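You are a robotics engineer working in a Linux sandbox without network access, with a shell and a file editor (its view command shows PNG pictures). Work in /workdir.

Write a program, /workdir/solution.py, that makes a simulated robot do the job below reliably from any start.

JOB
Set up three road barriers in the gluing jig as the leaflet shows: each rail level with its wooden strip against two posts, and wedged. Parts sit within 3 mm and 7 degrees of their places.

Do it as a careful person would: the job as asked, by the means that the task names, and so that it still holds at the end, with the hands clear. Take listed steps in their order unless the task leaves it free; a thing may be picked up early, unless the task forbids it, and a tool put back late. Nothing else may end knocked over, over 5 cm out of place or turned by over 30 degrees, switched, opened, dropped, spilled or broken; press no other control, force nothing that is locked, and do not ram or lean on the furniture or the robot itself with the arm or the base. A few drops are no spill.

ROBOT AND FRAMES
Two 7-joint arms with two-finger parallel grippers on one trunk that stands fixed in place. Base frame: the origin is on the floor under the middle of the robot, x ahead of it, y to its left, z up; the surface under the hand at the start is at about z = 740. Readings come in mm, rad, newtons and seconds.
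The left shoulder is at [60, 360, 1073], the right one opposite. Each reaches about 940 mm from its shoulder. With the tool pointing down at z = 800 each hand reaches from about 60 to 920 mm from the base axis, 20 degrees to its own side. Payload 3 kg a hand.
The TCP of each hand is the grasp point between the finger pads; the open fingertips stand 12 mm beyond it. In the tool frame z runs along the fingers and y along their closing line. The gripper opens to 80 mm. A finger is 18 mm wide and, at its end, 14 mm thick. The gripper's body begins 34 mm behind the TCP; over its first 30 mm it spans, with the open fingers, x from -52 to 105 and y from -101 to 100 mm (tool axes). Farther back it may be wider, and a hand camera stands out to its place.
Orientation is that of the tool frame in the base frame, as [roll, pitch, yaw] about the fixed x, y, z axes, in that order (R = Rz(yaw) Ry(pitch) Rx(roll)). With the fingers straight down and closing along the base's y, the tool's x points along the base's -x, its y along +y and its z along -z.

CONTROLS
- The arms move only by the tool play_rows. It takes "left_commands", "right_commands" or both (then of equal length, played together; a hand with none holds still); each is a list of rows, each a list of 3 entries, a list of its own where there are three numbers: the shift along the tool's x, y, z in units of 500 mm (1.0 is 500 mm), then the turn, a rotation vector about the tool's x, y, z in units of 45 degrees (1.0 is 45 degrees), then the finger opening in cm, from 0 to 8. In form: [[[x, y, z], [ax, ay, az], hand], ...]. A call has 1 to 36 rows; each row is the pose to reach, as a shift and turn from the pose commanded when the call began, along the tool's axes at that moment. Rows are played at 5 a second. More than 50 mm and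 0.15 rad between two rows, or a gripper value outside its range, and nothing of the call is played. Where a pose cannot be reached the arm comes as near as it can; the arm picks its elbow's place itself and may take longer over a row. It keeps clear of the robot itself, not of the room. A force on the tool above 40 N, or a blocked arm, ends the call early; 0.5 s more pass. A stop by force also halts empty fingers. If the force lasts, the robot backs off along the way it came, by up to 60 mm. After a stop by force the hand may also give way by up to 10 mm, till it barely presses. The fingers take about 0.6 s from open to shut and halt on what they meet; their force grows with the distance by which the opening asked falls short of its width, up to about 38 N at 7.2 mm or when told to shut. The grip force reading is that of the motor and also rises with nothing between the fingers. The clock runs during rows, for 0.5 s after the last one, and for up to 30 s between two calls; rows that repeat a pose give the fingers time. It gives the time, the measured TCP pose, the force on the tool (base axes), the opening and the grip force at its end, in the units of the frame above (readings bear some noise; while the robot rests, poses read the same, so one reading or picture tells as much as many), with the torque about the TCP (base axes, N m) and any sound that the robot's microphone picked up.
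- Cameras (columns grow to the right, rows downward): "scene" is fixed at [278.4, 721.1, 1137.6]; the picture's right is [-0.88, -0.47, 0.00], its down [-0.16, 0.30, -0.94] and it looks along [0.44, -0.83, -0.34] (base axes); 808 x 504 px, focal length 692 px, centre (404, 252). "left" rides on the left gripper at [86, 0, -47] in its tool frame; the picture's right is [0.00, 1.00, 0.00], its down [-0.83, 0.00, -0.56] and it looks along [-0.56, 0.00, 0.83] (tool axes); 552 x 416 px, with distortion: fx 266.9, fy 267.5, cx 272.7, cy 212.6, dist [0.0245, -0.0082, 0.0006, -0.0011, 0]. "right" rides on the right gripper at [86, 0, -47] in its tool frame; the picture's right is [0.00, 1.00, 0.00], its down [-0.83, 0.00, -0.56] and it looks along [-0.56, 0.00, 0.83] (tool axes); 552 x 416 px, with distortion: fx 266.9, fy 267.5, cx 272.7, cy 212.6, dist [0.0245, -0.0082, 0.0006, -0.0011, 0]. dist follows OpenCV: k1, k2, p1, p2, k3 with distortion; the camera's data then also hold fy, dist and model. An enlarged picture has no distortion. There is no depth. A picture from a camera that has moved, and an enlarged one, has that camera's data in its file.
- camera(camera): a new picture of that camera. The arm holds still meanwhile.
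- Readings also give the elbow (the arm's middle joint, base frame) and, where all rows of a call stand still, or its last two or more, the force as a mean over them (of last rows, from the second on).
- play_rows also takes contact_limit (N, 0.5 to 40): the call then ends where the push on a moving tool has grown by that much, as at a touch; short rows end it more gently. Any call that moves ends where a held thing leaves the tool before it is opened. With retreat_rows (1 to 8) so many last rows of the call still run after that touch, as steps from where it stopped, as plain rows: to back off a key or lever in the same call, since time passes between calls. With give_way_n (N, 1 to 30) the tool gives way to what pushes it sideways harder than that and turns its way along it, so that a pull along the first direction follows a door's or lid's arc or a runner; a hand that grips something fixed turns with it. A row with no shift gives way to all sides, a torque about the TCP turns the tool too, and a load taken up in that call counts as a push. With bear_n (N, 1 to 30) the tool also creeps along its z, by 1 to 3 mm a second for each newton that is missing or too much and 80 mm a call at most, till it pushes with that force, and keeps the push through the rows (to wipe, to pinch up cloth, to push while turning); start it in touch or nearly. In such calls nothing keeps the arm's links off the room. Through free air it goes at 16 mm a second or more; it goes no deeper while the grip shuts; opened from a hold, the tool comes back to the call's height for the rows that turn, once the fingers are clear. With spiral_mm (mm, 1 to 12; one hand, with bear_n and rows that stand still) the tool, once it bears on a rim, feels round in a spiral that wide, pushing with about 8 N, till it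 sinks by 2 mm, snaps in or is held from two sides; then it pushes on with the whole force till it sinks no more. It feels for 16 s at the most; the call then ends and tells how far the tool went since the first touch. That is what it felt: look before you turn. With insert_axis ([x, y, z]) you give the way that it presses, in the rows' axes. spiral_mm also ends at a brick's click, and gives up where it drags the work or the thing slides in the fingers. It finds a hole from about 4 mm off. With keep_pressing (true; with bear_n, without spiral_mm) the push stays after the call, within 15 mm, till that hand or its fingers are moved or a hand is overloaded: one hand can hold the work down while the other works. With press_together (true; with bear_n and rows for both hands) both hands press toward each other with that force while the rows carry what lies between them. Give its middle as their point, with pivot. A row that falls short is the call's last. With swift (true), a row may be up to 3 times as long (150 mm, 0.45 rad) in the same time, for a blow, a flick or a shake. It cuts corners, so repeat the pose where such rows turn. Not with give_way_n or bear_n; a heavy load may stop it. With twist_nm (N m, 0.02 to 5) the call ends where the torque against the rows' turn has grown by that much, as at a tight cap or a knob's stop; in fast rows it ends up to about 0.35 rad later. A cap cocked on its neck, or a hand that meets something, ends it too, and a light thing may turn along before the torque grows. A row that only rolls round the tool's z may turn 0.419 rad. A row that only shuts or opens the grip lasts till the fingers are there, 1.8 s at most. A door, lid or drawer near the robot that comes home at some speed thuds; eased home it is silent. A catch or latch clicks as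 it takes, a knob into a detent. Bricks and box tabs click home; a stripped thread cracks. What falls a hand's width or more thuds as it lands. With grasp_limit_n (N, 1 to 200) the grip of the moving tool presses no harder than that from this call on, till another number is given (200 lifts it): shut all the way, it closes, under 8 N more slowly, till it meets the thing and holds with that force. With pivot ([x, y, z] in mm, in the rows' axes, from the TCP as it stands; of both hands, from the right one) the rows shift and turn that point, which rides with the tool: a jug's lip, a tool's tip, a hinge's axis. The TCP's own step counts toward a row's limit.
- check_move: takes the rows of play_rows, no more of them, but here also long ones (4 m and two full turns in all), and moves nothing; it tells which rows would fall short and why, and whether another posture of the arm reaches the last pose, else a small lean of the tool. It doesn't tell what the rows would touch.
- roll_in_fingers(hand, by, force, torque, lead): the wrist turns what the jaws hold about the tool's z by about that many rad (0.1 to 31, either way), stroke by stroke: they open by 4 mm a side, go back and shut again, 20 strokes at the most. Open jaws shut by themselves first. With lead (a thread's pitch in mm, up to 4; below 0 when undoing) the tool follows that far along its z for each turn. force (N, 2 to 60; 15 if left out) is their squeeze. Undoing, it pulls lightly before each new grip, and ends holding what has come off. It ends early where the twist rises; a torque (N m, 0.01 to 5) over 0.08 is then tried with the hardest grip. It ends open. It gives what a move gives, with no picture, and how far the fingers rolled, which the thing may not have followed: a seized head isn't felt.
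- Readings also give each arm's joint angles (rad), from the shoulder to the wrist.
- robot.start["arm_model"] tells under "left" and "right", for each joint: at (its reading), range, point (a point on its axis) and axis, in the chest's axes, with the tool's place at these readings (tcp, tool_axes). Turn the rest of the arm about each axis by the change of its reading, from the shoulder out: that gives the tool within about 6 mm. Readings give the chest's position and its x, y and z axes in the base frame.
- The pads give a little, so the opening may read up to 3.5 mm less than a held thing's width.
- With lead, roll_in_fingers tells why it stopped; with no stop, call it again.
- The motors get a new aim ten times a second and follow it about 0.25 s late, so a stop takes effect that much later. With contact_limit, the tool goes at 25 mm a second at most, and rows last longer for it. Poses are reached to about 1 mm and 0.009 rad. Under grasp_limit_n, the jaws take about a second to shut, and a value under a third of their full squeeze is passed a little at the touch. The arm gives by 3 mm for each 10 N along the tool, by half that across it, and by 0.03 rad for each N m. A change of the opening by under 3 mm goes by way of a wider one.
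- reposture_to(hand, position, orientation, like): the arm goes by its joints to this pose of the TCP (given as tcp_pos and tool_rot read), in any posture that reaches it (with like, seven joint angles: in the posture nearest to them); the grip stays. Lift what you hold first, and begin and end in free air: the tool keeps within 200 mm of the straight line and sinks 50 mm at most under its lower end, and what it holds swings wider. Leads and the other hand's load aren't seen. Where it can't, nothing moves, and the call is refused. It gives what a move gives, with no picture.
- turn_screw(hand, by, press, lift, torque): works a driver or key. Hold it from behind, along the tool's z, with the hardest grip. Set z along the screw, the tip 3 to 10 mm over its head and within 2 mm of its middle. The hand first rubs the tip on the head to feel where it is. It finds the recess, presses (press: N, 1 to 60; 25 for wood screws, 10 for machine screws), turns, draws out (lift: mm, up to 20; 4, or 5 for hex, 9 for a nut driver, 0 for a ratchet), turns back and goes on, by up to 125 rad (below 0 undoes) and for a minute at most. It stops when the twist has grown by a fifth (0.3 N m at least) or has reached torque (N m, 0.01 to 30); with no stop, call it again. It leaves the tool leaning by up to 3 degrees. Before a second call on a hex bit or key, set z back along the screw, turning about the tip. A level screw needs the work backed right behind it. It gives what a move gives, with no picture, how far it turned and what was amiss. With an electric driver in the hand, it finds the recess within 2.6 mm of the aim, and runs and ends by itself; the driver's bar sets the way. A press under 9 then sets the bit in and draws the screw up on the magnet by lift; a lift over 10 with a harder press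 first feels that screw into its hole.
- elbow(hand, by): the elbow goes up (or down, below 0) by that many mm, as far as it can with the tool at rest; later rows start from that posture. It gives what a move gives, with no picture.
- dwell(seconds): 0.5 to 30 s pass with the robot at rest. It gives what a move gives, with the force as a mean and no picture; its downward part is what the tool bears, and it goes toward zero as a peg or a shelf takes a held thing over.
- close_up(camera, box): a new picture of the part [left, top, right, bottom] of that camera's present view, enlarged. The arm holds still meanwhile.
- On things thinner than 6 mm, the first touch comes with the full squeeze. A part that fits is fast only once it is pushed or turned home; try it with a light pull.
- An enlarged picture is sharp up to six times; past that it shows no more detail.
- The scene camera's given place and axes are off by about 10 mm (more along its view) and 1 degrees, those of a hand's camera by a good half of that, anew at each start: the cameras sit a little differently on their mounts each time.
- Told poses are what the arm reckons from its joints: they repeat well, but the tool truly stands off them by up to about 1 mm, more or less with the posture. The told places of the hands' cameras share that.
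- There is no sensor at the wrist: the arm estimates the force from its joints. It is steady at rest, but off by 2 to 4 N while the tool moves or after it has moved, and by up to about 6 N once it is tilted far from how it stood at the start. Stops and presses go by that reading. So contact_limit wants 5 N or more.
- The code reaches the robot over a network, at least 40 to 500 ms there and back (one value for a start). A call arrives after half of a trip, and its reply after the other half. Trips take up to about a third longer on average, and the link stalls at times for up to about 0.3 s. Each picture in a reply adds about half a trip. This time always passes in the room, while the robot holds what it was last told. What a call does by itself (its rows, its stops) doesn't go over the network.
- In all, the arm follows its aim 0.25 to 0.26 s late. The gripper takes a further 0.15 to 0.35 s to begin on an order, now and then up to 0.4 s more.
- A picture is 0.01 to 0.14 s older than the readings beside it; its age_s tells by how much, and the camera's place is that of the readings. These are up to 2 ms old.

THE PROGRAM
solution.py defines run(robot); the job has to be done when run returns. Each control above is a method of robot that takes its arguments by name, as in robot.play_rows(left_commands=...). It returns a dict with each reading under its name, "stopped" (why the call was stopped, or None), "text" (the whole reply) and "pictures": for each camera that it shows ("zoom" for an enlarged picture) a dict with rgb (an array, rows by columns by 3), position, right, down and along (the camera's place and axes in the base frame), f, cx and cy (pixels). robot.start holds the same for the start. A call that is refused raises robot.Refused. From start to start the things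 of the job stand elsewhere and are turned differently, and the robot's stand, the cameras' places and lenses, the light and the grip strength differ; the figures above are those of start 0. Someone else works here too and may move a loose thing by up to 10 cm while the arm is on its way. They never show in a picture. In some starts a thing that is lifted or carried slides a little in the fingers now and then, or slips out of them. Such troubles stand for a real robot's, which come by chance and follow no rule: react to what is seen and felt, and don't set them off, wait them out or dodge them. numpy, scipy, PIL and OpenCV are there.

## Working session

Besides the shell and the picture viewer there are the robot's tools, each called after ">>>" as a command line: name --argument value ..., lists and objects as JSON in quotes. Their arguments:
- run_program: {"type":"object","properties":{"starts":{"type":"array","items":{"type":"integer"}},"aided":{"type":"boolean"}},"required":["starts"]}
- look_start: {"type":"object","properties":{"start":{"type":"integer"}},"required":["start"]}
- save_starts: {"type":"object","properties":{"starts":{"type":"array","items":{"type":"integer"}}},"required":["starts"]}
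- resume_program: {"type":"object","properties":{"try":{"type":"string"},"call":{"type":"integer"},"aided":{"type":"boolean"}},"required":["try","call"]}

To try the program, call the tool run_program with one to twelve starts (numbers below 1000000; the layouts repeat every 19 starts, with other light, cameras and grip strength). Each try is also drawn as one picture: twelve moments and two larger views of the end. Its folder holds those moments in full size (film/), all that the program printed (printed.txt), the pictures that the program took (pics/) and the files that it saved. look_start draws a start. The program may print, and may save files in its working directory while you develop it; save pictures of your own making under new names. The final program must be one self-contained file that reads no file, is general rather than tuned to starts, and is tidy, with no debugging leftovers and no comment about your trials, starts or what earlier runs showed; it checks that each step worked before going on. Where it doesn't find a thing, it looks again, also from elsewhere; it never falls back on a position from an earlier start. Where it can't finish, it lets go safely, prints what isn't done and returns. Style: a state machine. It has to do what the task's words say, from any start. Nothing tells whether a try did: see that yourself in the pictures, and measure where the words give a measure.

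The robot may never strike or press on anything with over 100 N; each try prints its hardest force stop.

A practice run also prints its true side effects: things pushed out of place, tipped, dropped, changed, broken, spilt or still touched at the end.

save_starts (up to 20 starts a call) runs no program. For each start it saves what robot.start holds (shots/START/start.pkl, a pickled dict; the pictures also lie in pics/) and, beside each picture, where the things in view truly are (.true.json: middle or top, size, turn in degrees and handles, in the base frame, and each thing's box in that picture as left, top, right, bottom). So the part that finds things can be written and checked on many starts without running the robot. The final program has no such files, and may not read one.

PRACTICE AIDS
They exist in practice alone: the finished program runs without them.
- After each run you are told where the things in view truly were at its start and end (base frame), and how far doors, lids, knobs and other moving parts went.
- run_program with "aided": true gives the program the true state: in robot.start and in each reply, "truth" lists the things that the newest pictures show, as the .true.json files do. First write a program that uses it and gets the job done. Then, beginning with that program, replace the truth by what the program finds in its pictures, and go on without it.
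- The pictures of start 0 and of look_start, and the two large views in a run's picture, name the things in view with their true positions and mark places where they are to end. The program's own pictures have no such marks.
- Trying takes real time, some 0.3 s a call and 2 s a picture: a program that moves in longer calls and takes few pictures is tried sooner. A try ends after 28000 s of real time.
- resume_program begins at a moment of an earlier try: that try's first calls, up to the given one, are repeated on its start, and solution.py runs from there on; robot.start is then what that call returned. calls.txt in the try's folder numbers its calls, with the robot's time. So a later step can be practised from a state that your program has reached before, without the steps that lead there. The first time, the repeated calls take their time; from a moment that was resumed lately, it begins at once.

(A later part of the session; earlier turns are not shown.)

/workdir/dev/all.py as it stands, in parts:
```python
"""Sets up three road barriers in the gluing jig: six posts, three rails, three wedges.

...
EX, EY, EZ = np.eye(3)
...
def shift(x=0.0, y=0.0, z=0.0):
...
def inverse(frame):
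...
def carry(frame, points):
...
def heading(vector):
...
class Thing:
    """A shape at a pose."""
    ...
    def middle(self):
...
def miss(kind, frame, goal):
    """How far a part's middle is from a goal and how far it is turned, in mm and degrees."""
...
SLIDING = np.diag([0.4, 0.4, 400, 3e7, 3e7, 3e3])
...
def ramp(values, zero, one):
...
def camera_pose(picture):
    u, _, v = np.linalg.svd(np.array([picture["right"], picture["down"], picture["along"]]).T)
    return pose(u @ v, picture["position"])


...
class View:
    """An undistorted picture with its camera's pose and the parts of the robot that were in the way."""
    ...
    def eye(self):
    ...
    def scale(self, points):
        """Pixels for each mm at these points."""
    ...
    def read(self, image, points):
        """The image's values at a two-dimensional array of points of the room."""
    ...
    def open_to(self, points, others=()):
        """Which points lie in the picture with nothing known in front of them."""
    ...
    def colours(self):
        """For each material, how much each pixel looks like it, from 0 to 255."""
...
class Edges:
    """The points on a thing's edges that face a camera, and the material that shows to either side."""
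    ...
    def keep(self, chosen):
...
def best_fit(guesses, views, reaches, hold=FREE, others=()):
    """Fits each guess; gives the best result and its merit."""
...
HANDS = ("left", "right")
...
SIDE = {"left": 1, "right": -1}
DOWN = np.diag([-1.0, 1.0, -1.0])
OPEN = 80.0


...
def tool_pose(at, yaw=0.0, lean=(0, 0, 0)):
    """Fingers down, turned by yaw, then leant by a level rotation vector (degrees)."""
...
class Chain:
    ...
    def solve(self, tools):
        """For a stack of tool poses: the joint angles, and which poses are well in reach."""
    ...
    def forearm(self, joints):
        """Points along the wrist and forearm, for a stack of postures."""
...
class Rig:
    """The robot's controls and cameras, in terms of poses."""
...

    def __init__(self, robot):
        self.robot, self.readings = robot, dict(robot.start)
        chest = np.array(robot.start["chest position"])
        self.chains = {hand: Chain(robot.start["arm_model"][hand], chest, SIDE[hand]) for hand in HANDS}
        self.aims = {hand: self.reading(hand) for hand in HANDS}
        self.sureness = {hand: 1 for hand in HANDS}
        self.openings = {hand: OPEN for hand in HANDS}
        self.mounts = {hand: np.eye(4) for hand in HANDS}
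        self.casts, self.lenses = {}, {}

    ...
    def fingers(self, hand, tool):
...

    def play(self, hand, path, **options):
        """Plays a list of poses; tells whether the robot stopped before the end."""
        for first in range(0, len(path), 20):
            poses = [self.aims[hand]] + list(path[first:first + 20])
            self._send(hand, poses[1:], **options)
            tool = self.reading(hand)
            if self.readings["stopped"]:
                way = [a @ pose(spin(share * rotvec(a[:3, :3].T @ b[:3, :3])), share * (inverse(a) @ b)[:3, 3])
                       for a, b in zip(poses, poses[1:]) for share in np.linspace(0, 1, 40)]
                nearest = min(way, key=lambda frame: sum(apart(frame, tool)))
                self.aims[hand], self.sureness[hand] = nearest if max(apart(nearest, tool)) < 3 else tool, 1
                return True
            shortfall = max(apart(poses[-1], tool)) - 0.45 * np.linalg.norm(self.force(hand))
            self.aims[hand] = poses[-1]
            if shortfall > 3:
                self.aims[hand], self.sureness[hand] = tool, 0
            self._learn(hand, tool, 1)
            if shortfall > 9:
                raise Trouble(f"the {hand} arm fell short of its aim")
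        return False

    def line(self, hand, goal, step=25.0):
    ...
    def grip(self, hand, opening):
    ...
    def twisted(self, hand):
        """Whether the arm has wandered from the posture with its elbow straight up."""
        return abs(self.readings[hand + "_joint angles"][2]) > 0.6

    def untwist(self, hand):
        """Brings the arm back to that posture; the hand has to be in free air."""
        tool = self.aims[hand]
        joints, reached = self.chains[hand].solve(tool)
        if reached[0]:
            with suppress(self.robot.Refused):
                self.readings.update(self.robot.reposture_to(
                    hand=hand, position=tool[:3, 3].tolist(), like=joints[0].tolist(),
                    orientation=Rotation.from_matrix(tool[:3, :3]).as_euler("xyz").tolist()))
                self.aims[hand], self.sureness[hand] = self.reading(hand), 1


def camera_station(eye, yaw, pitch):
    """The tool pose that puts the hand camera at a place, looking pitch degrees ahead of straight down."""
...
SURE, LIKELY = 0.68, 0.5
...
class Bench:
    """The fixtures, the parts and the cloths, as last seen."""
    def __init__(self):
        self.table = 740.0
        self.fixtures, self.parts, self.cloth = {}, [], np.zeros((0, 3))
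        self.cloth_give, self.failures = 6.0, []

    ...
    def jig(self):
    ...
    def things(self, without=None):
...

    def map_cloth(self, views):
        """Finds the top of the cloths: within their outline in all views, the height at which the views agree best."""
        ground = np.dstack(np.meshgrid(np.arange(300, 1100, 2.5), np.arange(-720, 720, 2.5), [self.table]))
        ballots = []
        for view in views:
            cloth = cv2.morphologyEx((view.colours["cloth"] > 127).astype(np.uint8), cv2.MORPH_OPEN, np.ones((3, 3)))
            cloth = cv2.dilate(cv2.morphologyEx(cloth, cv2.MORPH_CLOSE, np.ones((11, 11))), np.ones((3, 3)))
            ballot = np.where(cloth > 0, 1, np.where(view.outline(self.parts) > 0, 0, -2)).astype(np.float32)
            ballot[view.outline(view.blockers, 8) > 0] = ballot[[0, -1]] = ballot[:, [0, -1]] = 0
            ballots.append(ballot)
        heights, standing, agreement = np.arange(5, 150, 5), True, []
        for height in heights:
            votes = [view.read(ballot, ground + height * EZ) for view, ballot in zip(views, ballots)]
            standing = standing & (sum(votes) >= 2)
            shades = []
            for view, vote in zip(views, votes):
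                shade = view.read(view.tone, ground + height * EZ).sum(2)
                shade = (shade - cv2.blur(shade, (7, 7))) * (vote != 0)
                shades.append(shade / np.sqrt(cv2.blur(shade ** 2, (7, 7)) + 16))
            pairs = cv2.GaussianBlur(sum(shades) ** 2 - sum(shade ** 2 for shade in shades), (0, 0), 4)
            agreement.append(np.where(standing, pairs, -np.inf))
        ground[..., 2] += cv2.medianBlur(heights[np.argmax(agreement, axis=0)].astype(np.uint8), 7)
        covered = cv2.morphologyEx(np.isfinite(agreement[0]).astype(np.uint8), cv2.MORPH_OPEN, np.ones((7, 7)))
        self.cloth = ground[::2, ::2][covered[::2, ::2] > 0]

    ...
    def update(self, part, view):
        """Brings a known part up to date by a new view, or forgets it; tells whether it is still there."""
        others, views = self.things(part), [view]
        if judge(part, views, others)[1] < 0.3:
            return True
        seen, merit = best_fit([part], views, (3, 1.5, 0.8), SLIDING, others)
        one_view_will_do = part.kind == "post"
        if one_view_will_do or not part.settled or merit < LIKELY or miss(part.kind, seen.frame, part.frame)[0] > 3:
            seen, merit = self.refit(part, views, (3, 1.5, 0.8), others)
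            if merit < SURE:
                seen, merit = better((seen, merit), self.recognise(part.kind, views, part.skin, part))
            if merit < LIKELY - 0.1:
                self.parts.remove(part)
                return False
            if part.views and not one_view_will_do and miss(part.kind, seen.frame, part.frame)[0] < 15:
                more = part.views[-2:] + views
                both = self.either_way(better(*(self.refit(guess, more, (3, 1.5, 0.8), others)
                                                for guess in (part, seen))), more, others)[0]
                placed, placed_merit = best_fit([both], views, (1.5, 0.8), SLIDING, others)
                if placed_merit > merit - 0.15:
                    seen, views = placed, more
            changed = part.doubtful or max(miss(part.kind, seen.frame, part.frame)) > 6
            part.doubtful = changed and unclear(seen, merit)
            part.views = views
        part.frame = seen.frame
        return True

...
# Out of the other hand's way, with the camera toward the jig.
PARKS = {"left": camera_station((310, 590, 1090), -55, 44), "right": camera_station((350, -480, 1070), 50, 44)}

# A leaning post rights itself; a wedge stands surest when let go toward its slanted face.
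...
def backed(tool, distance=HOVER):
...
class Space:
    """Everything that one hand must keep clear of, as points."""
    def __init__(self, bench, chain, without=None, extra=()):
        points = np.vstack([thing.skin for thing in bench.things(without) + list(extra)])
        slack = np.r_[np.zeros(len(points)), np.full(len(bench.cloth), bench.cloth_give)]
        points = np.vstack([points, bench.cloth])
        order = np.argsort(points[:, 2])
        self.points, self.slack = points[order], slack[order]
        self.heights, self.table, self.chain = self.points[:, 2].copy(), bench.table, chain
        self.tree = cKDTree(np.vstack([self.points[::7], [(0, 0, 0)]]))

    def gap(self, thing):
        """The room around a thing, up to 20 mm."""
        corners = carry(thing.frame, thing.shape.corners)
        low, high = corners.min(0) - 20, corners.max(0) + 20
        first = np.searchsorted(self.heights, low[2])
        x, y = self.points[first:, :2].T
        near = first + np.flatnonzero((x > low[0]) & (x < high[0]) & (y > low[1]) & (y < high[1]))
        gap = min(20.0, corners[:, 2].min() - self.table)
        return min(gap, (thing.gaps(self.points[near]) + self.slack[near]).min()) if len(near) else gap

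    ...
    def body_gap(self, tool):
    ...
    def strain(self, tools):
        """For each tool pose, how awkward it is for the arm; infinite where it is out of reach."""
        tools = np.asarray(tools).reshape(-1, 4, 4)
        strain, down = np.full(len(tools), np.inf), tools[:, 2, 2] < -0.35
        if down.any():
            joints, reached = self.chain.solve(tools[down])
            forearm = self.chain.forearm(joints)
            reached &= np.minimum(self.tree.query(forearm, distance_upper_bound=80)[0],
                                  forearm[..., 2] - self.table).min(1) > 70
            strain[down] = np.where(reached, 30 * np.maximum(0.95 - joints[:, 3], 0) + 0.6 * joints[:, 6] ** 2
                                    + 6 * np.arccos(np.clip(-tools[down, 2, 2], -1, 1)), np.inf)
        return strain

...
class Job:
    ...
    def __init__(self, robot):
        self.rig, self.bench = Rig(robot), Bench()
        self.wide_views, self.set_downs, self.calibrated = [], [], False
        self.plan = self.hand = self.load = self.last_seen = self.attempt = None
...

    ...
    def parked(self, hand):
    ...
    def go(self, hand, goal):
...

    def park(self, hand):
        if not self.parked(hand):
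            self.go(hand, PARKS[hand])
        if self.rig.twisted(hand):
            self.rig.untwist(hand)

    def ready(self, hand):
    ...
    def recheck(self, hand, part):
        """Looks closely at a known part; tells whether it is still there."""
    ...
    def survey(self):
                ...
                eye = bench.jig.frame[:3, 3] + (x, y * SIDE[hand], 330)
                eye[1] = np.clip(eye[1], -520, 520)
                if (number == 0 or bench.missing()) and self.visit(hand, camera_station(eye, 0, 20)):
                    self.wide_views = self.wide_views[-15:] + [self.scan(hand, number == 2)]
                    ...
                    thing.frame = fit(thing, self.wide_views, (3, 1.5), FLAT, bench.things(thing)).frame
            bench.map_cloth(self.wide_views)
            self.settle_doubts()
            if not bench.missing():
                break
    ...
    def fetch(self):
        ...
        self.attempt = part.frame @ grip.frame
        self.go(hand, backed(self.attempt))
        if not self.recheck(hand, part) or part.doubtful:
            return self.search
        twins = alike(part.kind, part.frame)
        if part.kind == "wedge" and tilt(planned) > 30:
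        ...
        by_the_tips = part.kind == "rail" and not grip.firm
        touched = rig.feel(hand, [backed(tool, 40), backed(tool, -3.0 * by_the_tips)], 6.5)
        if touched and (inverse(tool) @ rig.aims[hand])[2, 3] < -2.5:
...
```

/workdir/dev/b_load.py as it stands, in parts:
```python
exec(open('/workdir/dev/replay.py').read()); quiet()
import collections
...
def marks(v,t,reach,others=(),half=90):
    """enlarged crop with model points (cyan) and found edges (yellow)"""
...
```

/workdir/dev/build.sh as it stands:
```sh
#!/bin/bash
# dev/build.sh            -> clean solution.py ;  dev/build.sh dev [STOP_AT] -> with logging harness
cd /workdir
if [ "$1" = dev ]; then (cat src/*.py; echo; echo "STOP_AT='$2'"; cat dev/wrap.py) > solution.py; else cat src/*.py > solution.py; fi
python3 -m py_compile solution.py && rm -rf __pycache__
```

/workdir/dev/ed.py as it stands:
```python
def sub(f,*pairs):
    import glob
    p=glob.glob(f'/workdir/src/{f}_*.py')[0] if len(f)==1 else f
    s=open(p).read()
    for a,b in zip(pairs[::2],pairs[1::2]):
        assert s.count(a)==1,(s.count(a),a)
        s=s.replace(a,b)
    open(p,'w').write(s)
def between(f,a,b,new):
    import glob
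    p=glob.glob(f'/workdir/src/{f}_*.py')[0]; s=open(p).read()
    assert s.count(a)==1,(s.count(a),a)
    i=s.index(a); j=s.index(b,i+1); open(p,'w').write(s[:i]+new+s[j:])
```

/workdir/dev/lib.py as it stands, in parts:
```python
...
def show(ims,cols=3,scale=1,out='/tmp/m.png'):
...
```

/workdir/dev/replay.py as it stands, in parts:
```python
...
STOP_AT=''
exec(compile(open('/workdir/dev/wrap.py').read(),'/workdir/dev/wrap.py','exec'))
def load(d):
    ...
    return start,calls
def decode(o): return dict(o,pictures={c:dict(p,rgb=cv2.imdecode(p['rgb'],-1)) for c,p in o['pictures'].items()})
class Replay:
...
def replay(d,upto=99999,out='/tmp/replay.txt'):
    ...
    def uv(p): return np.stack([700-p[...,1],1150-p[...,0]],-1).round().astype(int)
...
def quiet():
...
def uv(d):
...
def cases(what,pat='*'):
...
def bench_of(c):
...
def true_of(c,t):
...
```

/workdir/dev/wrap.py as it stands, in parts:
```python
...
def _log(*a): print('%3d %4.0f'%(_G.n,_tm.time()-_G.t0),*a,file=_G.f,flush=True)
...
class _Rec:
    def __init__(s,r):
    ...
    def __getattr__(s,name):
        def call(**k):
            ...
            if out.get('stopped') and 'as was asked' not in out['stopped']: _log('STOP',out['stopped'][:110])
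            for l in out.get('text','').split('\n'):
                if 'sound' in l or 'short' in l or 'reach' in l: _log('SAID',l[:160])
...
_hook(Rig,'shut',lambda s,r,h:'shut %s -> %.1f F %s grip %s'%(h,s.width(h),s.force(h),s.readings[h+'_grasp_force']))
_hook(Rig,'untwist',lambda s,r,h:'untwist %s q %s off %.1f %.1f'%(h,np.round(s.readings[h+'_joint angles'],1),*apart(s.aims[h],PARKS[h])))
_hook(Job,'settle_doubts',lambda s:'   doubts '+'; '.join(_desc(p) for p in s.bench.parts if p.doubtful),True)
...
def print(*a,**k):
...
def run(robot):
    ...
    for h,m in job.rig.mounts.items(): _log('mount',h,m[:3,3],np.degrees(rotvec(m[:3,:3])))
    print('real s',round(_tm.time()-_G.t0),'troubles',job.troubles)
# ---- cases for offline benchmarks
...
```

View /tmp/m.png

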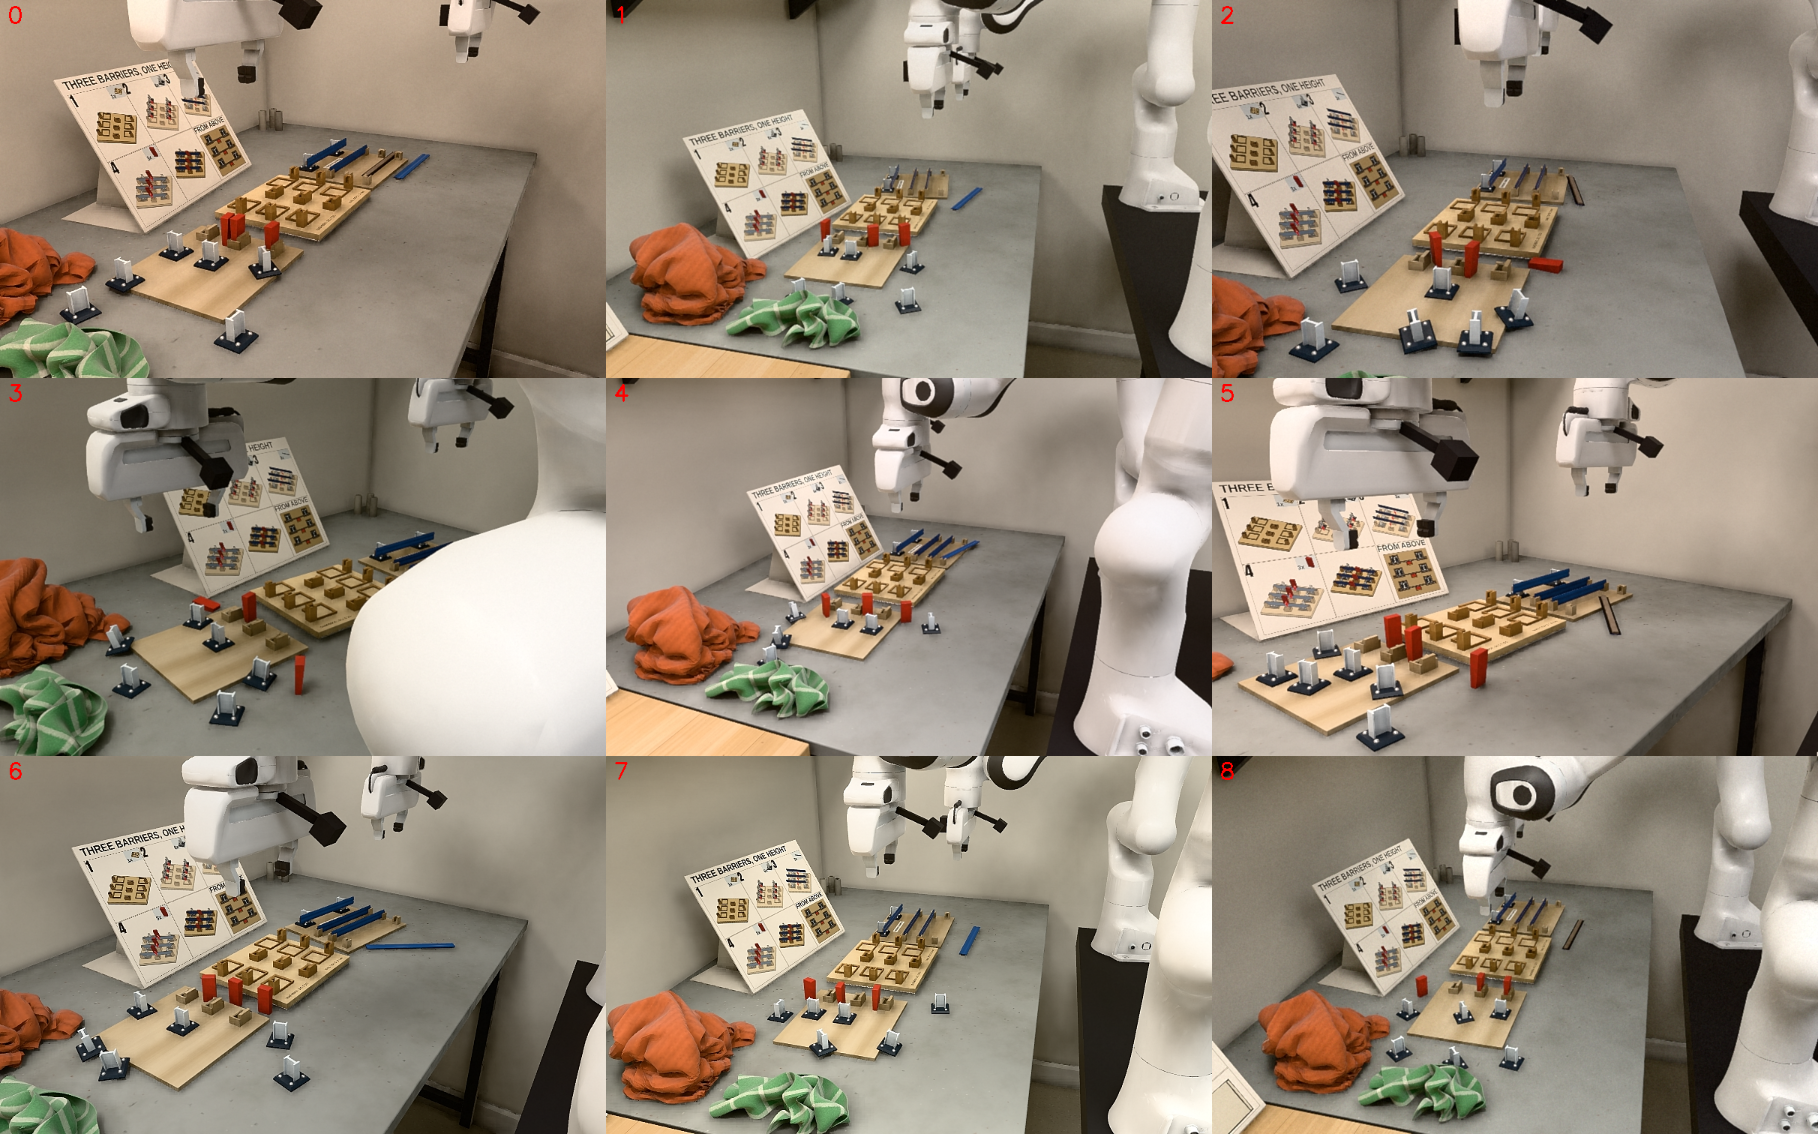

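```bash
cd /workdir; export OMP_NUM_THREADS=1; rm -f /tmp/m.png; cat > /tmp/t6.py <<'EOF'
exec(open('/workdir/dev/replay.py').read())
ims=[]
for d in sorted(glob.glob('runs/01[56]_*'))+['runs/013_start2','runs/012_start8']:
    if d=='runs/015_start1': continue
    s,calls=load(d)
    out=d[5:]
    for h in HANDS:
        E=np.array([o[h+'_elbow'] for n,k,o in calls if h+'_elbow' in o]); Q=np.array([o[h+'_joint angles'] for n,k,o in calls if h+'_elbow' in o])
        out+=f"  {h} y {E[:,1].min():.0f} {E[:,1].max():.0f} q3 {Q[:,2].min():.1f} {Q[:,2].max():.1f}"
    J=[u for n,k,o in calls[:40] for u in o.get('truth',[]) if u['name']=='gluing jig'][0]
    L=[u['centre'] for n,k,o in calls[:140] for u in o.get('truth',[]) if 'leaflet' in u['name']][:1]
    print(out,J['centre'],L,sum(n=='reposture_to' for n,k,o in calls))
    P=[decode(o)['pictures']['right'] for n,k,o in calls[:80] if n=='camera' and k['camera']=='right']
    p=min(P[2:],key=lambda p:p['position'][1]); v=View(p,'right',np.eye(4),np.ones(3),[])
    G=np.dstack(np.meshgrid(np.arange(1100,268,-2.),J['centre'][1]+np.arange(-350,-902,-1.),[740.],indexing='ij'))
    im=v.read(v.rgb,G)
    for y in (550,600,650,700): cv2.line(im,(y-350,0),(y-350,30),(255,0,0)); cv2.line(im,(y-350,200),(y-350,215),(255,0,0)); cv2.putText(im,str(y),(y-365,45),0,.45,(255,0,0))
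    cv2.putText(im,d[5:],(5,400),0,.7,(0,0,255),2); ims.append(im)
show(ims,3,.9)
EOF
python3 /tmp/t6.py
```

```text
015_start0  left y 113 548 q3 -0.8 2.5  right y -524 -37 q3 -2.4 0.8 [740.0, -120.0, 763.0] [[1038.0, -84.0, 873.0]] 6
015_start3  left y 178 470 q3 -0.8 1.3  right y -462 -84 q3 -0.6 2.5 [649.0, -67.0, 763.0] [[945.0, -79.0, 873.0]] 3
015_start4  left y 183 454 q3 -0.7 0.6  right y -508 -161 q3 -0.8 0.8 [640.0, -70.0, 763.0] [[872.0, -92.0, 873.0]] 3
016_start1  left y 130 553 q3 -1.2 0.7  right y -584 -124 q3 -0.3 2.2 [740.0, -70.0, 763.0] [[1003.0, 48.0, 873.0]] 5
016_start5  left y 171 399 q3 -0.5 0.7  right y -469 -119 q3 -0.4 2.6 [690.0, 30.0, 763.0] [[1024.0, 95.0, 873.0]] 0
016_start6  left y 118 460 q3 -0.7 2.1  right y -452 -108 q3 -0.3 1.9 [690.0, -70.0, 763.0] [[959.0, -61.0, 873.0]] 1
016_start7  left y 203 427 q3 -0.6 1.0  right y -434 -109 q3 -0.5 1.8 [640.0, -70.0, 763.0] [[953.0, -69.0, 873.0]] 1
013_start2  left y 98 543 q3 -0.7 2.5  right y -416 -122 q3 -0.2 0.4 [690.0, -70.0, 763.0] [[1019.0, 3.0, 873.0]] 0
012_start8  left y 114 587 q3 -1.3 0.4  right y -525 -101 q3 -2.4 0.4 [640.0, -70.0, 763.0] [[936.0, -27.0, 873.0]] 0
```

View /tmp/m.png

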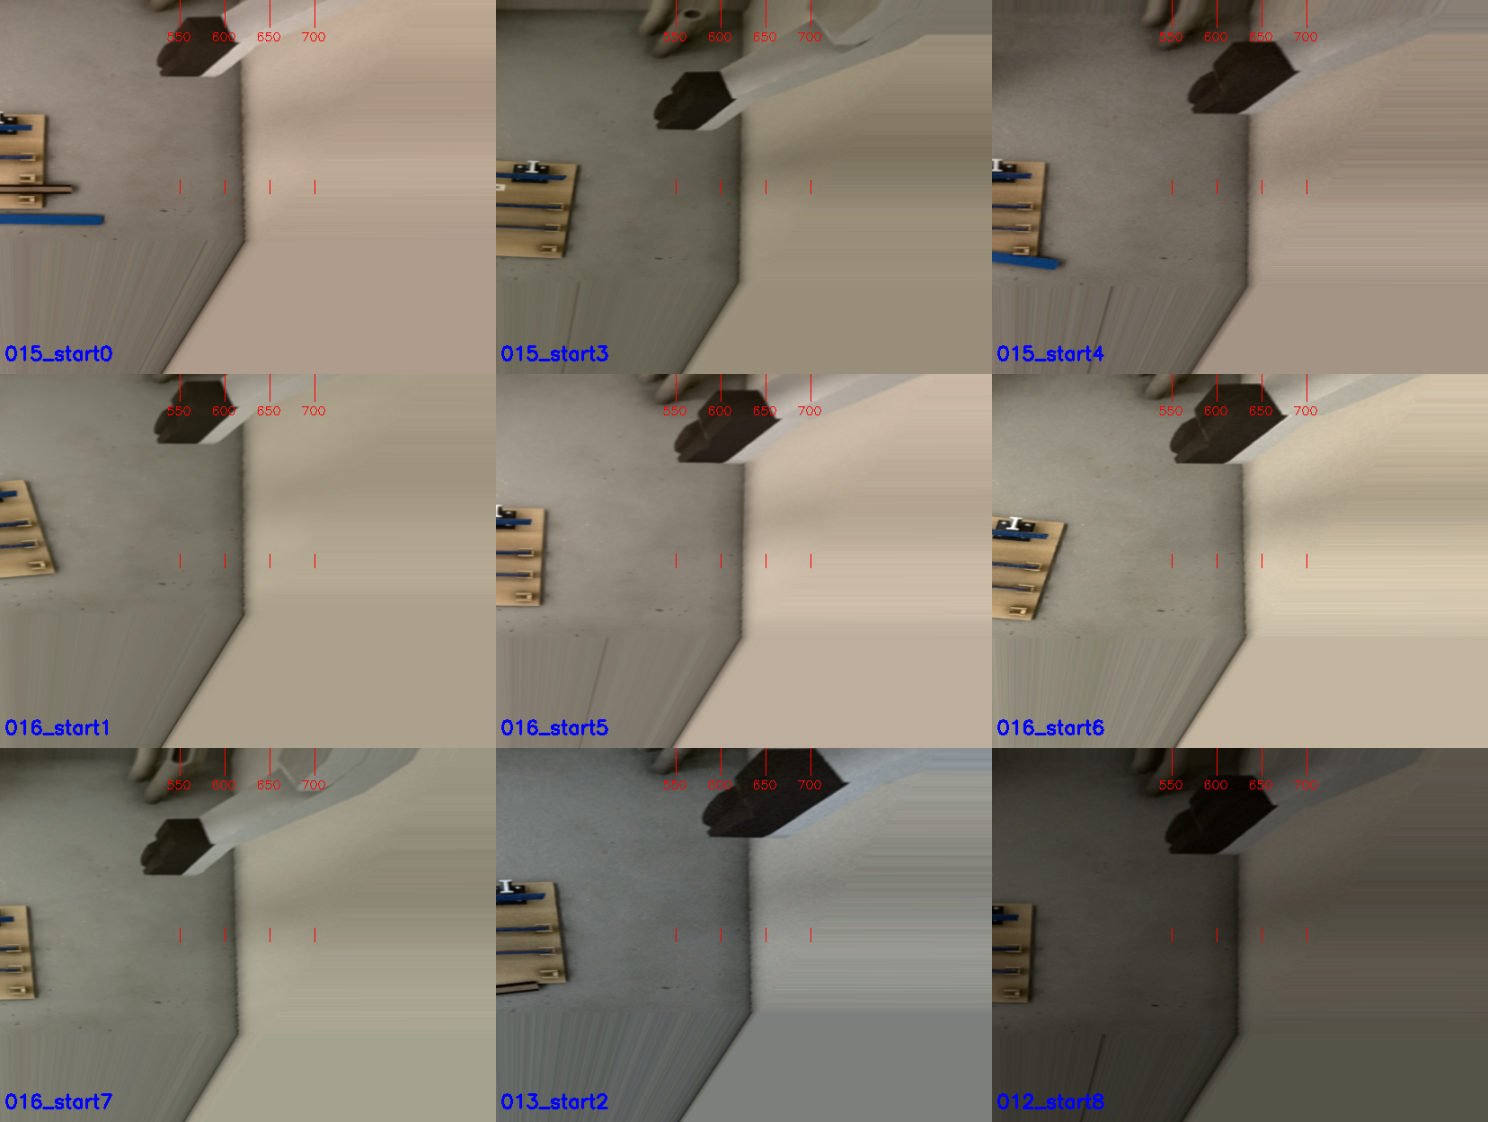

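```bash
cd /workdir; export OMP_NUM_THREADS=1; cat > /tmp/t7.py <<'EOF'
exec(open('/workdir/dev/replay.py').read())
D=[]
for d in sorted(glob.glob('runs/01[56]_*')):
    if d=='runs/015_start1': continue
    s,calls=load(d); prev=s; print(d); shown=0
    for i,(n,k,o) in enumerate(calls):
        if 'right_elbow' not in o: continue
        if n=='play_rows':
            h='left' if 'left_commands' in k else 'right'
            if not o['stopped']: D.append((d,i+1,h,s['arm_model'][h],s['chest position'],prev[h+'_joint angles'],o[h+'_joint angles'],k[h+'_commands'],'contact_limit' in k))
        if o['right_elbow'][1]<-440 and prev['right_elbow'][1]>o['right_elbow'][1]+12 and shown<4:
            shown+=1
            for z in (prev,o): print('  ',i+1,n[:4],np.round(z['right_tcp_pos']),np.round(np.degrees(z['right_tool_rot'])),np.round(z['right_joint angles'],1),np.round(z['right_elbow']))
        prev=o
pickle.dump(D,open('/tmp/moves.pkl','wb')); print(len(D)); print(np.round(s['arm_model']['right']['range'],2))
EOF
python3 /tmp/t7.py
```

```text
runs/015_start0
   289 play [ 684. -159.  972.] [-180.   -4. -145.] [-0.2  0.5  0.6  1.7 -0.3  1.1 -0.1] [ 285. -353. 1310.]
   289 play [ 680. -533.  822.] [-180.   -0.  -90.] [-0.8  0.7  0.5  1.8 -0.5  0.7 -1.5] [ 278. -511. 1264.]
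   294 play [ 612. -532.  821.] [-180.    0.  -92.] [-0.9  0.6  0.6  2.1 -0.5  0.6 -1.5] [ 241. -511. 1299.]
   294 play [ 611. -531.  754.] [-180.    0.  -92.] [-0.8  0.7  0.5  2.  -0.6  0.5 -1.4] [ 271. -524. 1261.]
runs/015_start3
   556 play [575. -61. 874.] [-180.   -2.  176.] [ 0.8  0.4 -0.2  2.   0.2  0.7  0.5] [ 223. -232. 1326.]
   556 play [ 410. -410. 1038.] [-180.   10. -130.] [ 0.4 -0.7 -0.6  2.8 -0.3  0.9 -0.8] [ -71. -460. 1355.]
   564 play [ 595. -105.  973.] [ 180.   -4. -145.] [ 0.7  0.3 -0.3  2.   0.1  1.  -0.2] [ 199. -266. 1353.]
   564 play [ 410. -410. 1038.] [-180.   10. -130.] [ 0.4 -0.7 -0.6  2.8 -0.3  0.9 -0.8] [ -73. -462. 1353.]
runs/015_start4
   429 play [ 430. -150.  939.] [-135.    0.  -90.] [ 0.3 -0.2  0.1  2.7 -1.9  0.3  0.8] [  72. -343. 1399.]
   429 play [ 432. -410. 1046.] [-180.   10. -130.] [ 0.4 -0.7 -0.6  2.7 -0.3  0.9 -0.8] [ -52. -464. 1362.]
   474 play [ 432. -150.  940.] [-135.    0.  -90.] [ 0.7 -0.2 -0.2  2.7 -1.9  0.4  0.7] [  82. -362. 1399.]
   474 play [ 432. -409. 1046.] [-180.   10. -130.] [ 0.6 -0.8 -0.8  2.7 -0.4  1.  -0.7] [ -51. -508. 1342.]
   575 play [557. -70. 874.] [180.  10. 180.] [ 0.7  0.3 -0.1  2.2 -0.1  0.4  0.6] [ 209. -255. 1344.]
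   575 play [ 410. -410. 1037.] [ 180.   10. -130.] [ 0.3 -0.7 -0.5  2.8 -0.2  0.9 -0.9] [ -71. -441. 1361.]
   583 play [ 585. -109.  972.] [ 180.   -4. -145.] [ 0.6  0.3 -0.2  2.   0.   1.  -0.2] [ 197. -282. 1359.]
   583 play [ 410. -410. 1036.] [ 180.   10. -130.] [ 0.3 -0.7 -0.5  2.8 -0.2  0.9 -0.9] [ -71. -440. 1361.]
runs/016_start1
   110 play [ 816. -164.  840.] [-180.  -47.   90.] [-0.3  1.2  0.7  1.2  0.2  0.9  1.4] [ 377. -412. 1130.]
   110 play [ 428. -397. 1029.] [ 177.   11. -137.] [-2.3  0.9  2.2  2.7 -0.7  1.  -0.4] [ -43. -567. 1303.]
runs/016_start5
   357 play [622.  -0. 850.] [-179.    1.  -90.] [-2.  -0.8  2.4  1.7  0.6  0.8 -1.4] [ 212. -133. 1253.]
   357 play [ 480. -268.  972.] [-178.    7. -116.] [-2.   0.4  2.2  2.6 -0.4  0.7 -0.6] [  87. -469. 1380.]
runs/016_start6
   261 play [ 636. -109.  971.] [-180.   -4. -145.] [-0.   0.4  0.5  1.8 -0.3  1.1 -0. ] [ 258. -328. 1331.]
   261 play [ 641. -390.  834.] [-180.    0. -100.] [-0.5  0.5  0.5  2.1 -0.4  0.6 -1.2] [ 270. -442. 1309.]
   295 play [ 410. -409. 1038.] [ 180.   10. -130.] [-0.6 -0.7  0.4  2.8  0.5  1.  -1.4] [ -31. -253. 1368.]
   295 play [ 641. -394.  837.] [ 178.   -0. -100.] [-0.5  0.5  0.5  2.1 -0.4  0.7 -1.2] [ 271. -441. 1309.]
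   299 play [ 624. -391.  833.] [-167.   -0. -100.] [-0.5  0.4  0.3  2.3 -0.6  0.3 -1. ] [ 256. -426. 1326.]
   299 play [ 640. -388.  835.] [ 180.    0. -100.] [-0.6  0.5  0.5  2.1 -0.4  0.6 -1.2] [ 269. -444. 1310.]
runs/016_start7
2026
[[-2.86  2.86]
 [-1.73  1.73]
 [-2.86  2.86]
 [ 0.1   3.04]
 [-2.86  2.86]
 [-0.58  3.12]
 [-3.65  2.08]]
```

```bash
cd /workdir; export OMP_NUM_THREADS=1; rm -f /tmp/m.png; cat > /tmp/t8.py <<'EOF'
exec(open('/workdir/dev/b_load.py').read())
ims=[]
for c in cases('recheck','016_start[576]'):
    if (c['run'],c['n']) not in {('016_7',258),('016_7',366),('016_7',330),('016_5',224),('016_5',261),('016_5',231)}: continue
    b=bench_of(c); p=b.things()[c['index']]; v=uv(c['views'][0]); o=b.things(p)
    s,m=best_fit([p],[v],(3,1.5,.8),SLIDING,o); u=true_of(c,s)
    e=Edges(s,v,max(.6,1.5/v.scale(s.middle))); e.keep(v.open_to(e.points,o))
    print(c['run'],c['n'],len(c['old']),(p.middle-u['centre']).round(1),(s.middle-u['centre']).round(1),'yaw',round(heading(s.frame[:,1]),1),u['yaw'],'%.2f'%m,[(n,int((e.sides==n).sum()),(v.read(v.colours[n],e.probes)[e.sides==n]/255).mean().round(2)) for n in e.colours])
    ims.append(marks(v,s,1.2,o,half=276))
show(ims,3,1.1)
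EOF
python3 /tmp/t8.py
```

```text
016_5 224 2 [0.5 0.1 0.9] [0.2 0.3 0.9] yaw 89.1 -91.0 0.50 [('blue', 233, np.float64(0.42)), ('dark', 0, np.float64(nan))]
016_5 231 2 [-0.1  0.1  0.9] [0.1 0.3 0.9] yaw 89.2 -91.0 0.55 [('blue', 244, np.float64(0.45)), ('dark', 0, np.float64(nan))]
016_5 261 2 [0.4 0.5 0.9] [0.  2.1 0.9] yaw 89.1 -91.0 0.48 [('blue', 240, np.float64(0.43)), ('dark', 0, np.float64(nan))]
016_7 258 2 [0.4 0.4 0.8] [0.  2.7 0.8] yaw 92.0 -88.0 0.42 [('blue', 235, np.float64(0.37)), ('dark', 0, np.float64(nan))]
016_7 330 2 [0.4 0.4 0.8] [-0.1  3.   0.8] yaw 92.1 -88.0 0.51 [('blue', 235, np.float64(0.4)), ('dark', 0, np.float64(nan))]
016_7 366 2 [-0.3  1.4  0.8] [-0.3  1.5  0.8] yaw 91.9 -88.0 0.47 [('blue', 231, np.float64(0.4)), ('dark', 0, np.float64(nan))]/tmp/t8.py:8: RuntimeWarning: Mean of empty slice.
  print(c['run'],c['n'],len(c['old']),(p.middle-u['centre']).round(1),(s.middle-u['centre']).round(1),'yaw',round(heading(s.frame[:,1]),1),u['yaw'],'%.2f'%m,[(n,int((e.sides==n).sum()),(v.read(v.colours[n],e.probes)[e.sides==n]/255).mean().round(2)) for n in e.colours])
numpy/_core/_methods.py:144: RuntimeWarning: invalid value encountered in scalar divide
  ret = ret.dtype.type(ret / rcount)
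```

View /tmp/m.png

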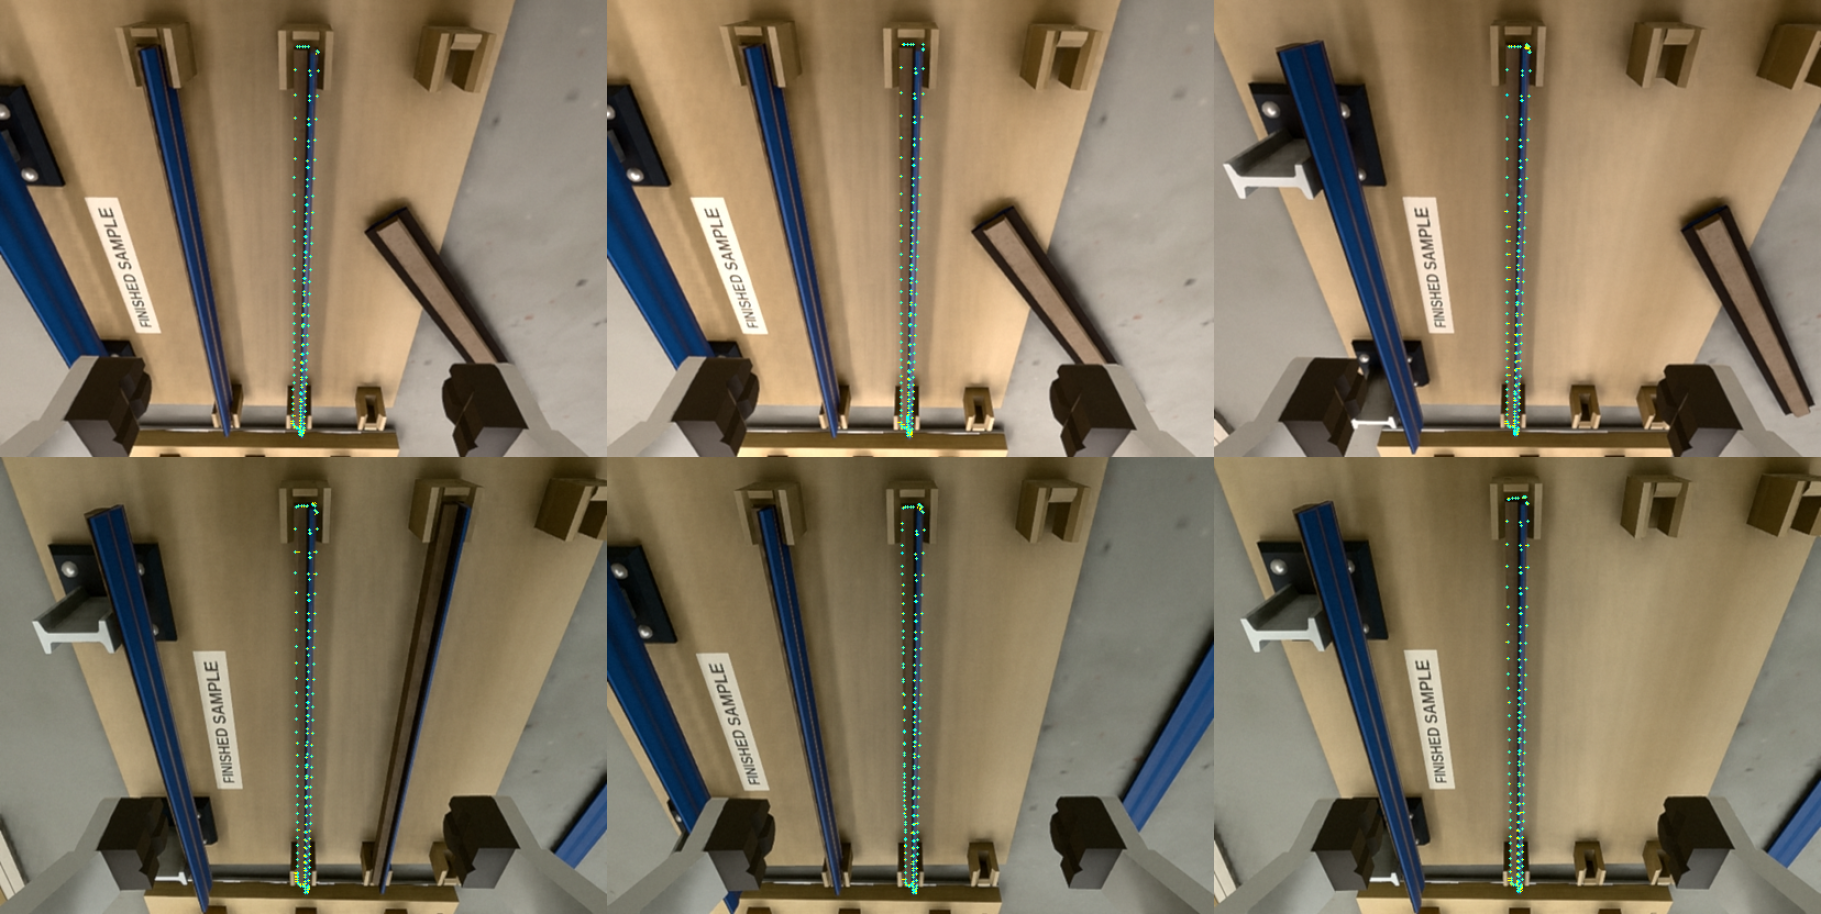

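```bash
cd /workdir; export OMP_NUM_THREADS=1; cat > /tmp/e5.py <<'EOF'
exec(open('/workdir/dev/ed.py').read())
sub('d','''OPEN = 80.0
''','''OPEN, ELBOW_RADIUS = 80.0, 130.0
''')
sub('e','''    def __init__(self, robot):
        self.robot, self.readings = robot, dict(robot.start)
''','''    def __init__(self, robot, bench):
        self.robot, self.bench, self.readings = robot, bench, dict(robot.start)
''','''    def play(self, hand, path, **options):
        """Plays a list of poses; tells whether the robot stopped before the end."""
        for first in range(0, len(path), 20):
            poses = [self.aims[hand]] + list(path[first:first + 20])
''','''    def _elbow_room(self, hand):
        return self.readings[hand + "_elbow"][1] - self.bench.wall - ELBOW_RADIUS

    def _safe_count(self, hand, path):
        """How many of these poses can be played before the elbow might reach the wall; a near one is raised first."""
        if self._elbow_room(hand) < 50:
            with suppress(self.robot.Refused):
                self.readings.update(self.robot.elbow(hand=hand, by=150))
        wrists = np.array([carry(tool, -330 * EZ) for tool in [self.aims[hand]] + path[:20]])
        travel = np.linalg.norm((wrists[1:] - wrists[0]) * (1, 1, 0.3), axis=1)
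        return max((np.maximum.accumulate(travel) < self._elbow_room(hand) - 10).sum(), 1)

    def play(self, hand, path, **options):
        """Plays a list of poses; tells whether the robot stopped before the end."""
        while path:
            count = self._safe_count(hand, path)
            poses, path = [self.aims[hand]] + path[:count], path[count:]
''','''        return abs(self.readings[hand + "_joint angles"][2]) > 0.6
''','''        return not -0.35 < self.readings[hand + "_joint angles"][2] < 0.7
''')
sub('f','''        self.table = 740.0
''','''        self.table, self.wall = 740.0, -560.0
''','''    def map_cloth(self''','''    def find_wall(self, views):
        """Finds the foot of the wall at the bench's right end; till then it is taken to stand by the shoulder."""
        ys = np.arange(self.jig.middle[1] - 470, -1000, -2.0)
        ground = np.dstack(np.meshgrid(self.jig.middle[0] + np.arange(-250, 250, 5.0), ys, [self.table]))
        votes, seen = np.zeros((2, len(ys) - 6))
        for view in views:
            tone = view.read(view.tone, ground).mean(2)
            clear = view.open_to(ground[6:].reshape(-1, 3)).reshape(len(votes), -1)
            votes += (clear * ramp(tone[6:] - tone[:-6], 4, 12)).sum(1)
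            seen += clear.sum(1)
        shares = votes / (seen + 20)
        if shares.max() > 0.4:
            self.wall = ys[shares.argmax()]

    def map_cloth(self''','''or not part.settled or merit < LIKELY or miss(part.kind, seen.frame, part.frame)[0] > 3:''',
'''or not part.settled or merit < 0.4 or miss(part.kind, seen.frame, part.frame)[0] > 3:''')
sub('g','''camera_station((350, -480, 1070), 50, 44)}
''','''camera_station((345, -460, 1070), 50, 44)}
# Here the upper arm stands upright, so that it can turn back without the elbow swinging out.
UNTWIST_AT = {hand: tool_pose((590, 300 * SIDE[hand], 1060), -30 * SIDE[hand]) for hand in HANDS}
''','''        self.heights, self.table, self.chain = self.points[:, 2].copy(), bench.table, chain
''','''        self.heights, self.table, self.wall, self.chain = self.points[:, 2].copy(), bench.table, bench.wall, chain
''','''        gap = min(20.0, corners[:, 2].min() - self.table)
''','''        gap = min(20.0, corners[:, 2].min() - self.table, low[1] - self.wall)
''','''            reached &= np.minimum(self.tree''','''            reached &= forearm[..., 1].min(1) > self.wall + ELBOW_RADIUS + 10
            reached &= np.minimum(self.tree''')
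sub('h','''        self.rig, self.bench = Rig(robot), Bench()
''','''        self.bench = Bench()
        self.rig = Rig(robot, self.bench)
''','''        if not self.parked(hand):
            self.go(hand, PARKS[hand])
        if self.rig.twisted(hand):
            self.rig.untwist(hand)
''','''        if not self.parked(hand):
            self.untwist(hand)
            self.go(hand, PARKS[hand])
''','''    def park(self, hand):''','''    def untwist(self, hand):
        if self.rig.twisted(hand):
            self.go(hand, UNTWIST_AT[hand])
            self.rig.untwist(hand)

    def park(self, hand):''','''        if self.rig.twisted(hand):
            self.park(hand)
''','''        self.untwist(hand)
''','''                eye[1] = np.clip(eye[1], -520, 520)
''','''                eye[1] = np.clip(eye[1], bench.wall + ELBOW_RADIUS + 25, 520)
''','''            bench.map_cloth(self.wide_views)
''','''            bench.find_wall(self.wide_views)
            bench.map_cloth(self.wide_views)
''','''        self.go(hand, backed(self.attempt))
        if not self.recheck(hand, part) or part.doubtful:
            return self.search
''','''        edge_on = part.kind == "rail" and grip.firm
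        self.go(hand, shift(*-28 * edge_on * part.frame[:2, 0]) @ backed(self.attempt))
        if not self.recheck(hand, part) or part.doubtful:
            self.bench.failures.append(self.attempt)
            return self.search
''','''[backed(tool, 40), backed(tool, -3.0 * by_the_tips)]''','''[backed(tool, 55), backed(tool, -3.0 * by_the_tips)]''')
sub('/workdir/dev/wrap.py','PARKS[h]','UNTWIST_AT[h]',"            for l in out.get('text','')","            if name=='elbow': _log('ELBOW',k['hand'],out[k['hand']+'_elbow'],np.round(out[k['hand']+'_joint angles'],1),np.round(out[k['hand']+'_tcp_pos']))\n            for l in out.get('text','')",
"'troubles',job.troubles)","'troubles',job.troubles,'wall',round(job.bench.wall))")
EOF
python3 /tmp/e5.py; cat > /tmp/t9.py <<'EOF'
exec(open('/workdir/dev/replay.py').read()); quiet()
for d in sorted(glob.glob('runs/01[56]_*'))+['runs/013_start2','runs/012_start8']:
    if d=='runs/015_start1': continue
    s,calls=load(d); b=Bench()
    J=[u for n,k,o in calls[:40] for u in o.get('truth',[]) if u['name']=='gluing jig'][0]
    b.fixtures['jig']=Thing('jig',shift(*J['centre'][:2],740))
    class R: start=s
    rig=Rig(R,b); V=[]
    for n,k,o in calls[:85]:
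        if n=='camera':
            h=k['camera']; p=decode(o)['pictures'][h]
            V.append(View(p,h,np.eye(4),np.ones(3),rig.fingers(h,camera_pose(p)@inverse(Rig.CAMERA))))
    def tr(fr,ev,arg):
        if ev=='return' and fr.f_code.co_name=='find_wall':
            sh,ys=fr.f_locals['shares'],fr.f_locals['ys'][:-6]; print('   best %.2f other %.2f'%(sh.max(),sh[abs(ys-ys[sh.argmax()])>25].max()),end=' ')
    sys.setprofile(tr); t0=time.time(); b.find_wall(V); sys.setprofile(None)
    print(d,round(b.wall-J['centre'][1]),round(time.time()-t0,1))
b.wall=-560
for h in HANDS:
    sp=Space(b,rig.chains[h])
    for T in (PARKS[h],UNTWIST_AT[h]):
        q=rig.chains[h].solve(T)[0]; print(h,q,sp.strain(T),sp.body_gap(T),rig.chains[h].forearm(q)[0][:,1].round())
EOF
python3 /tmp/t9.py
```

```text
   best 0.57 other 0.08 runs/015_start0 -620 0.0
   best 0.42 other 0.11 runs/015_start3 -628 0.1
   best 0.53 other 0.05 runs/015_start4 -632 0.1
   best 0.69 other 0.05 runs/016_start1 -614 0.1
   best 0.54 other 0.21 runs/016_start5 -620 0.1
   best 0.39 other 0.18 runs/016_start6 -490 0.1
   best 0.45 other 0.16 runs/016_start7 -608 0.1
   best 0.62 other 0.19 runs/013_start2 -632 0.1
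   best 0.51 other 0.17 runs/012_start8 -618 0.1
left [[-0.55 -0.66  0.    2.73  0.2   1.07 -1.6 ]] [2.57] 20.0 [490. 457. 425. 392. 359. 326. 293. 528.]
left [[ 0.11 -0.03  0.    2.14 -0.    1.04 -0.41]] [0.1] 20.0 [310. 317. 324. 331. 338. 345. 352. 300.]
right [[-0.14 -0.66  0.    2.8   0.18  0.92 -1.12]] [1.78] 20.0 [-394. -385. -377. -368. -359. -350. -342. -402.]
right [[ 0.11 -0.03  0.    2.14  0.    1.04 -0.41]] [0.1] 20.0 [-310. -317. -324. -331. -338. -345. -352. -300.]
```

```bash
cd /workdir; export OMP_NUM_THREADS=1; cat > /tmp/e6.py <<'EOF'
exec(open('/workdir/dev/ed.py').read())
sub('f','''        votes, seen = np.zeros((2, len(ys) - 6))
''','''        shares = np.zeros(len(ys) - 6)
''','''.reshape(len(votes), -1)
            votes += (clear * ramp(tone[6:] - tone[:-6], 4, 12)).sum(1)
            seen += clear.sum(1)
        shares = votes / (seen + 20)
        if shares.max() > 0.4:
            self.wall = ys[shares.argmax()]
''','''.reshape(len(shares), -1)
            shares = np.maximum(shares, (clear * ramp(tone[6:] - tone[:-6], 6, 16)).sum(1) / (clear.sum(1) + 20))
        if shares.max() > 0.45:
            self.wall = ys[shares.argmax()]
''')
EOF
python3 /tmp/e6.py; python3 /tmp/t9.py | head -9; dev/build.sh dev
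```

```text
   best 0.80 other 0.11 runs/015_start0 -622 0.0
   best 0.76 other 0.12 runs/015_start3 -620 0.1
   best 0.80 other 0.09 runs/015_start4 -628 0.1
   best 0.80 other 0.10 runs/016_start1 -624 0.1
   best 0.79 other 0.36 runs/016_start5 -618 0.1
   best 0.78 other 0.13 runs/016_start6 -624 0.1
   best 0.80 other 0.11 runs/016_start7 -616 0.1
   best 0.78 other 0.21 runs/013_start2 -626 0.1
   best 0.80 other 0.13 runs/012_start8 -624 0.0
```

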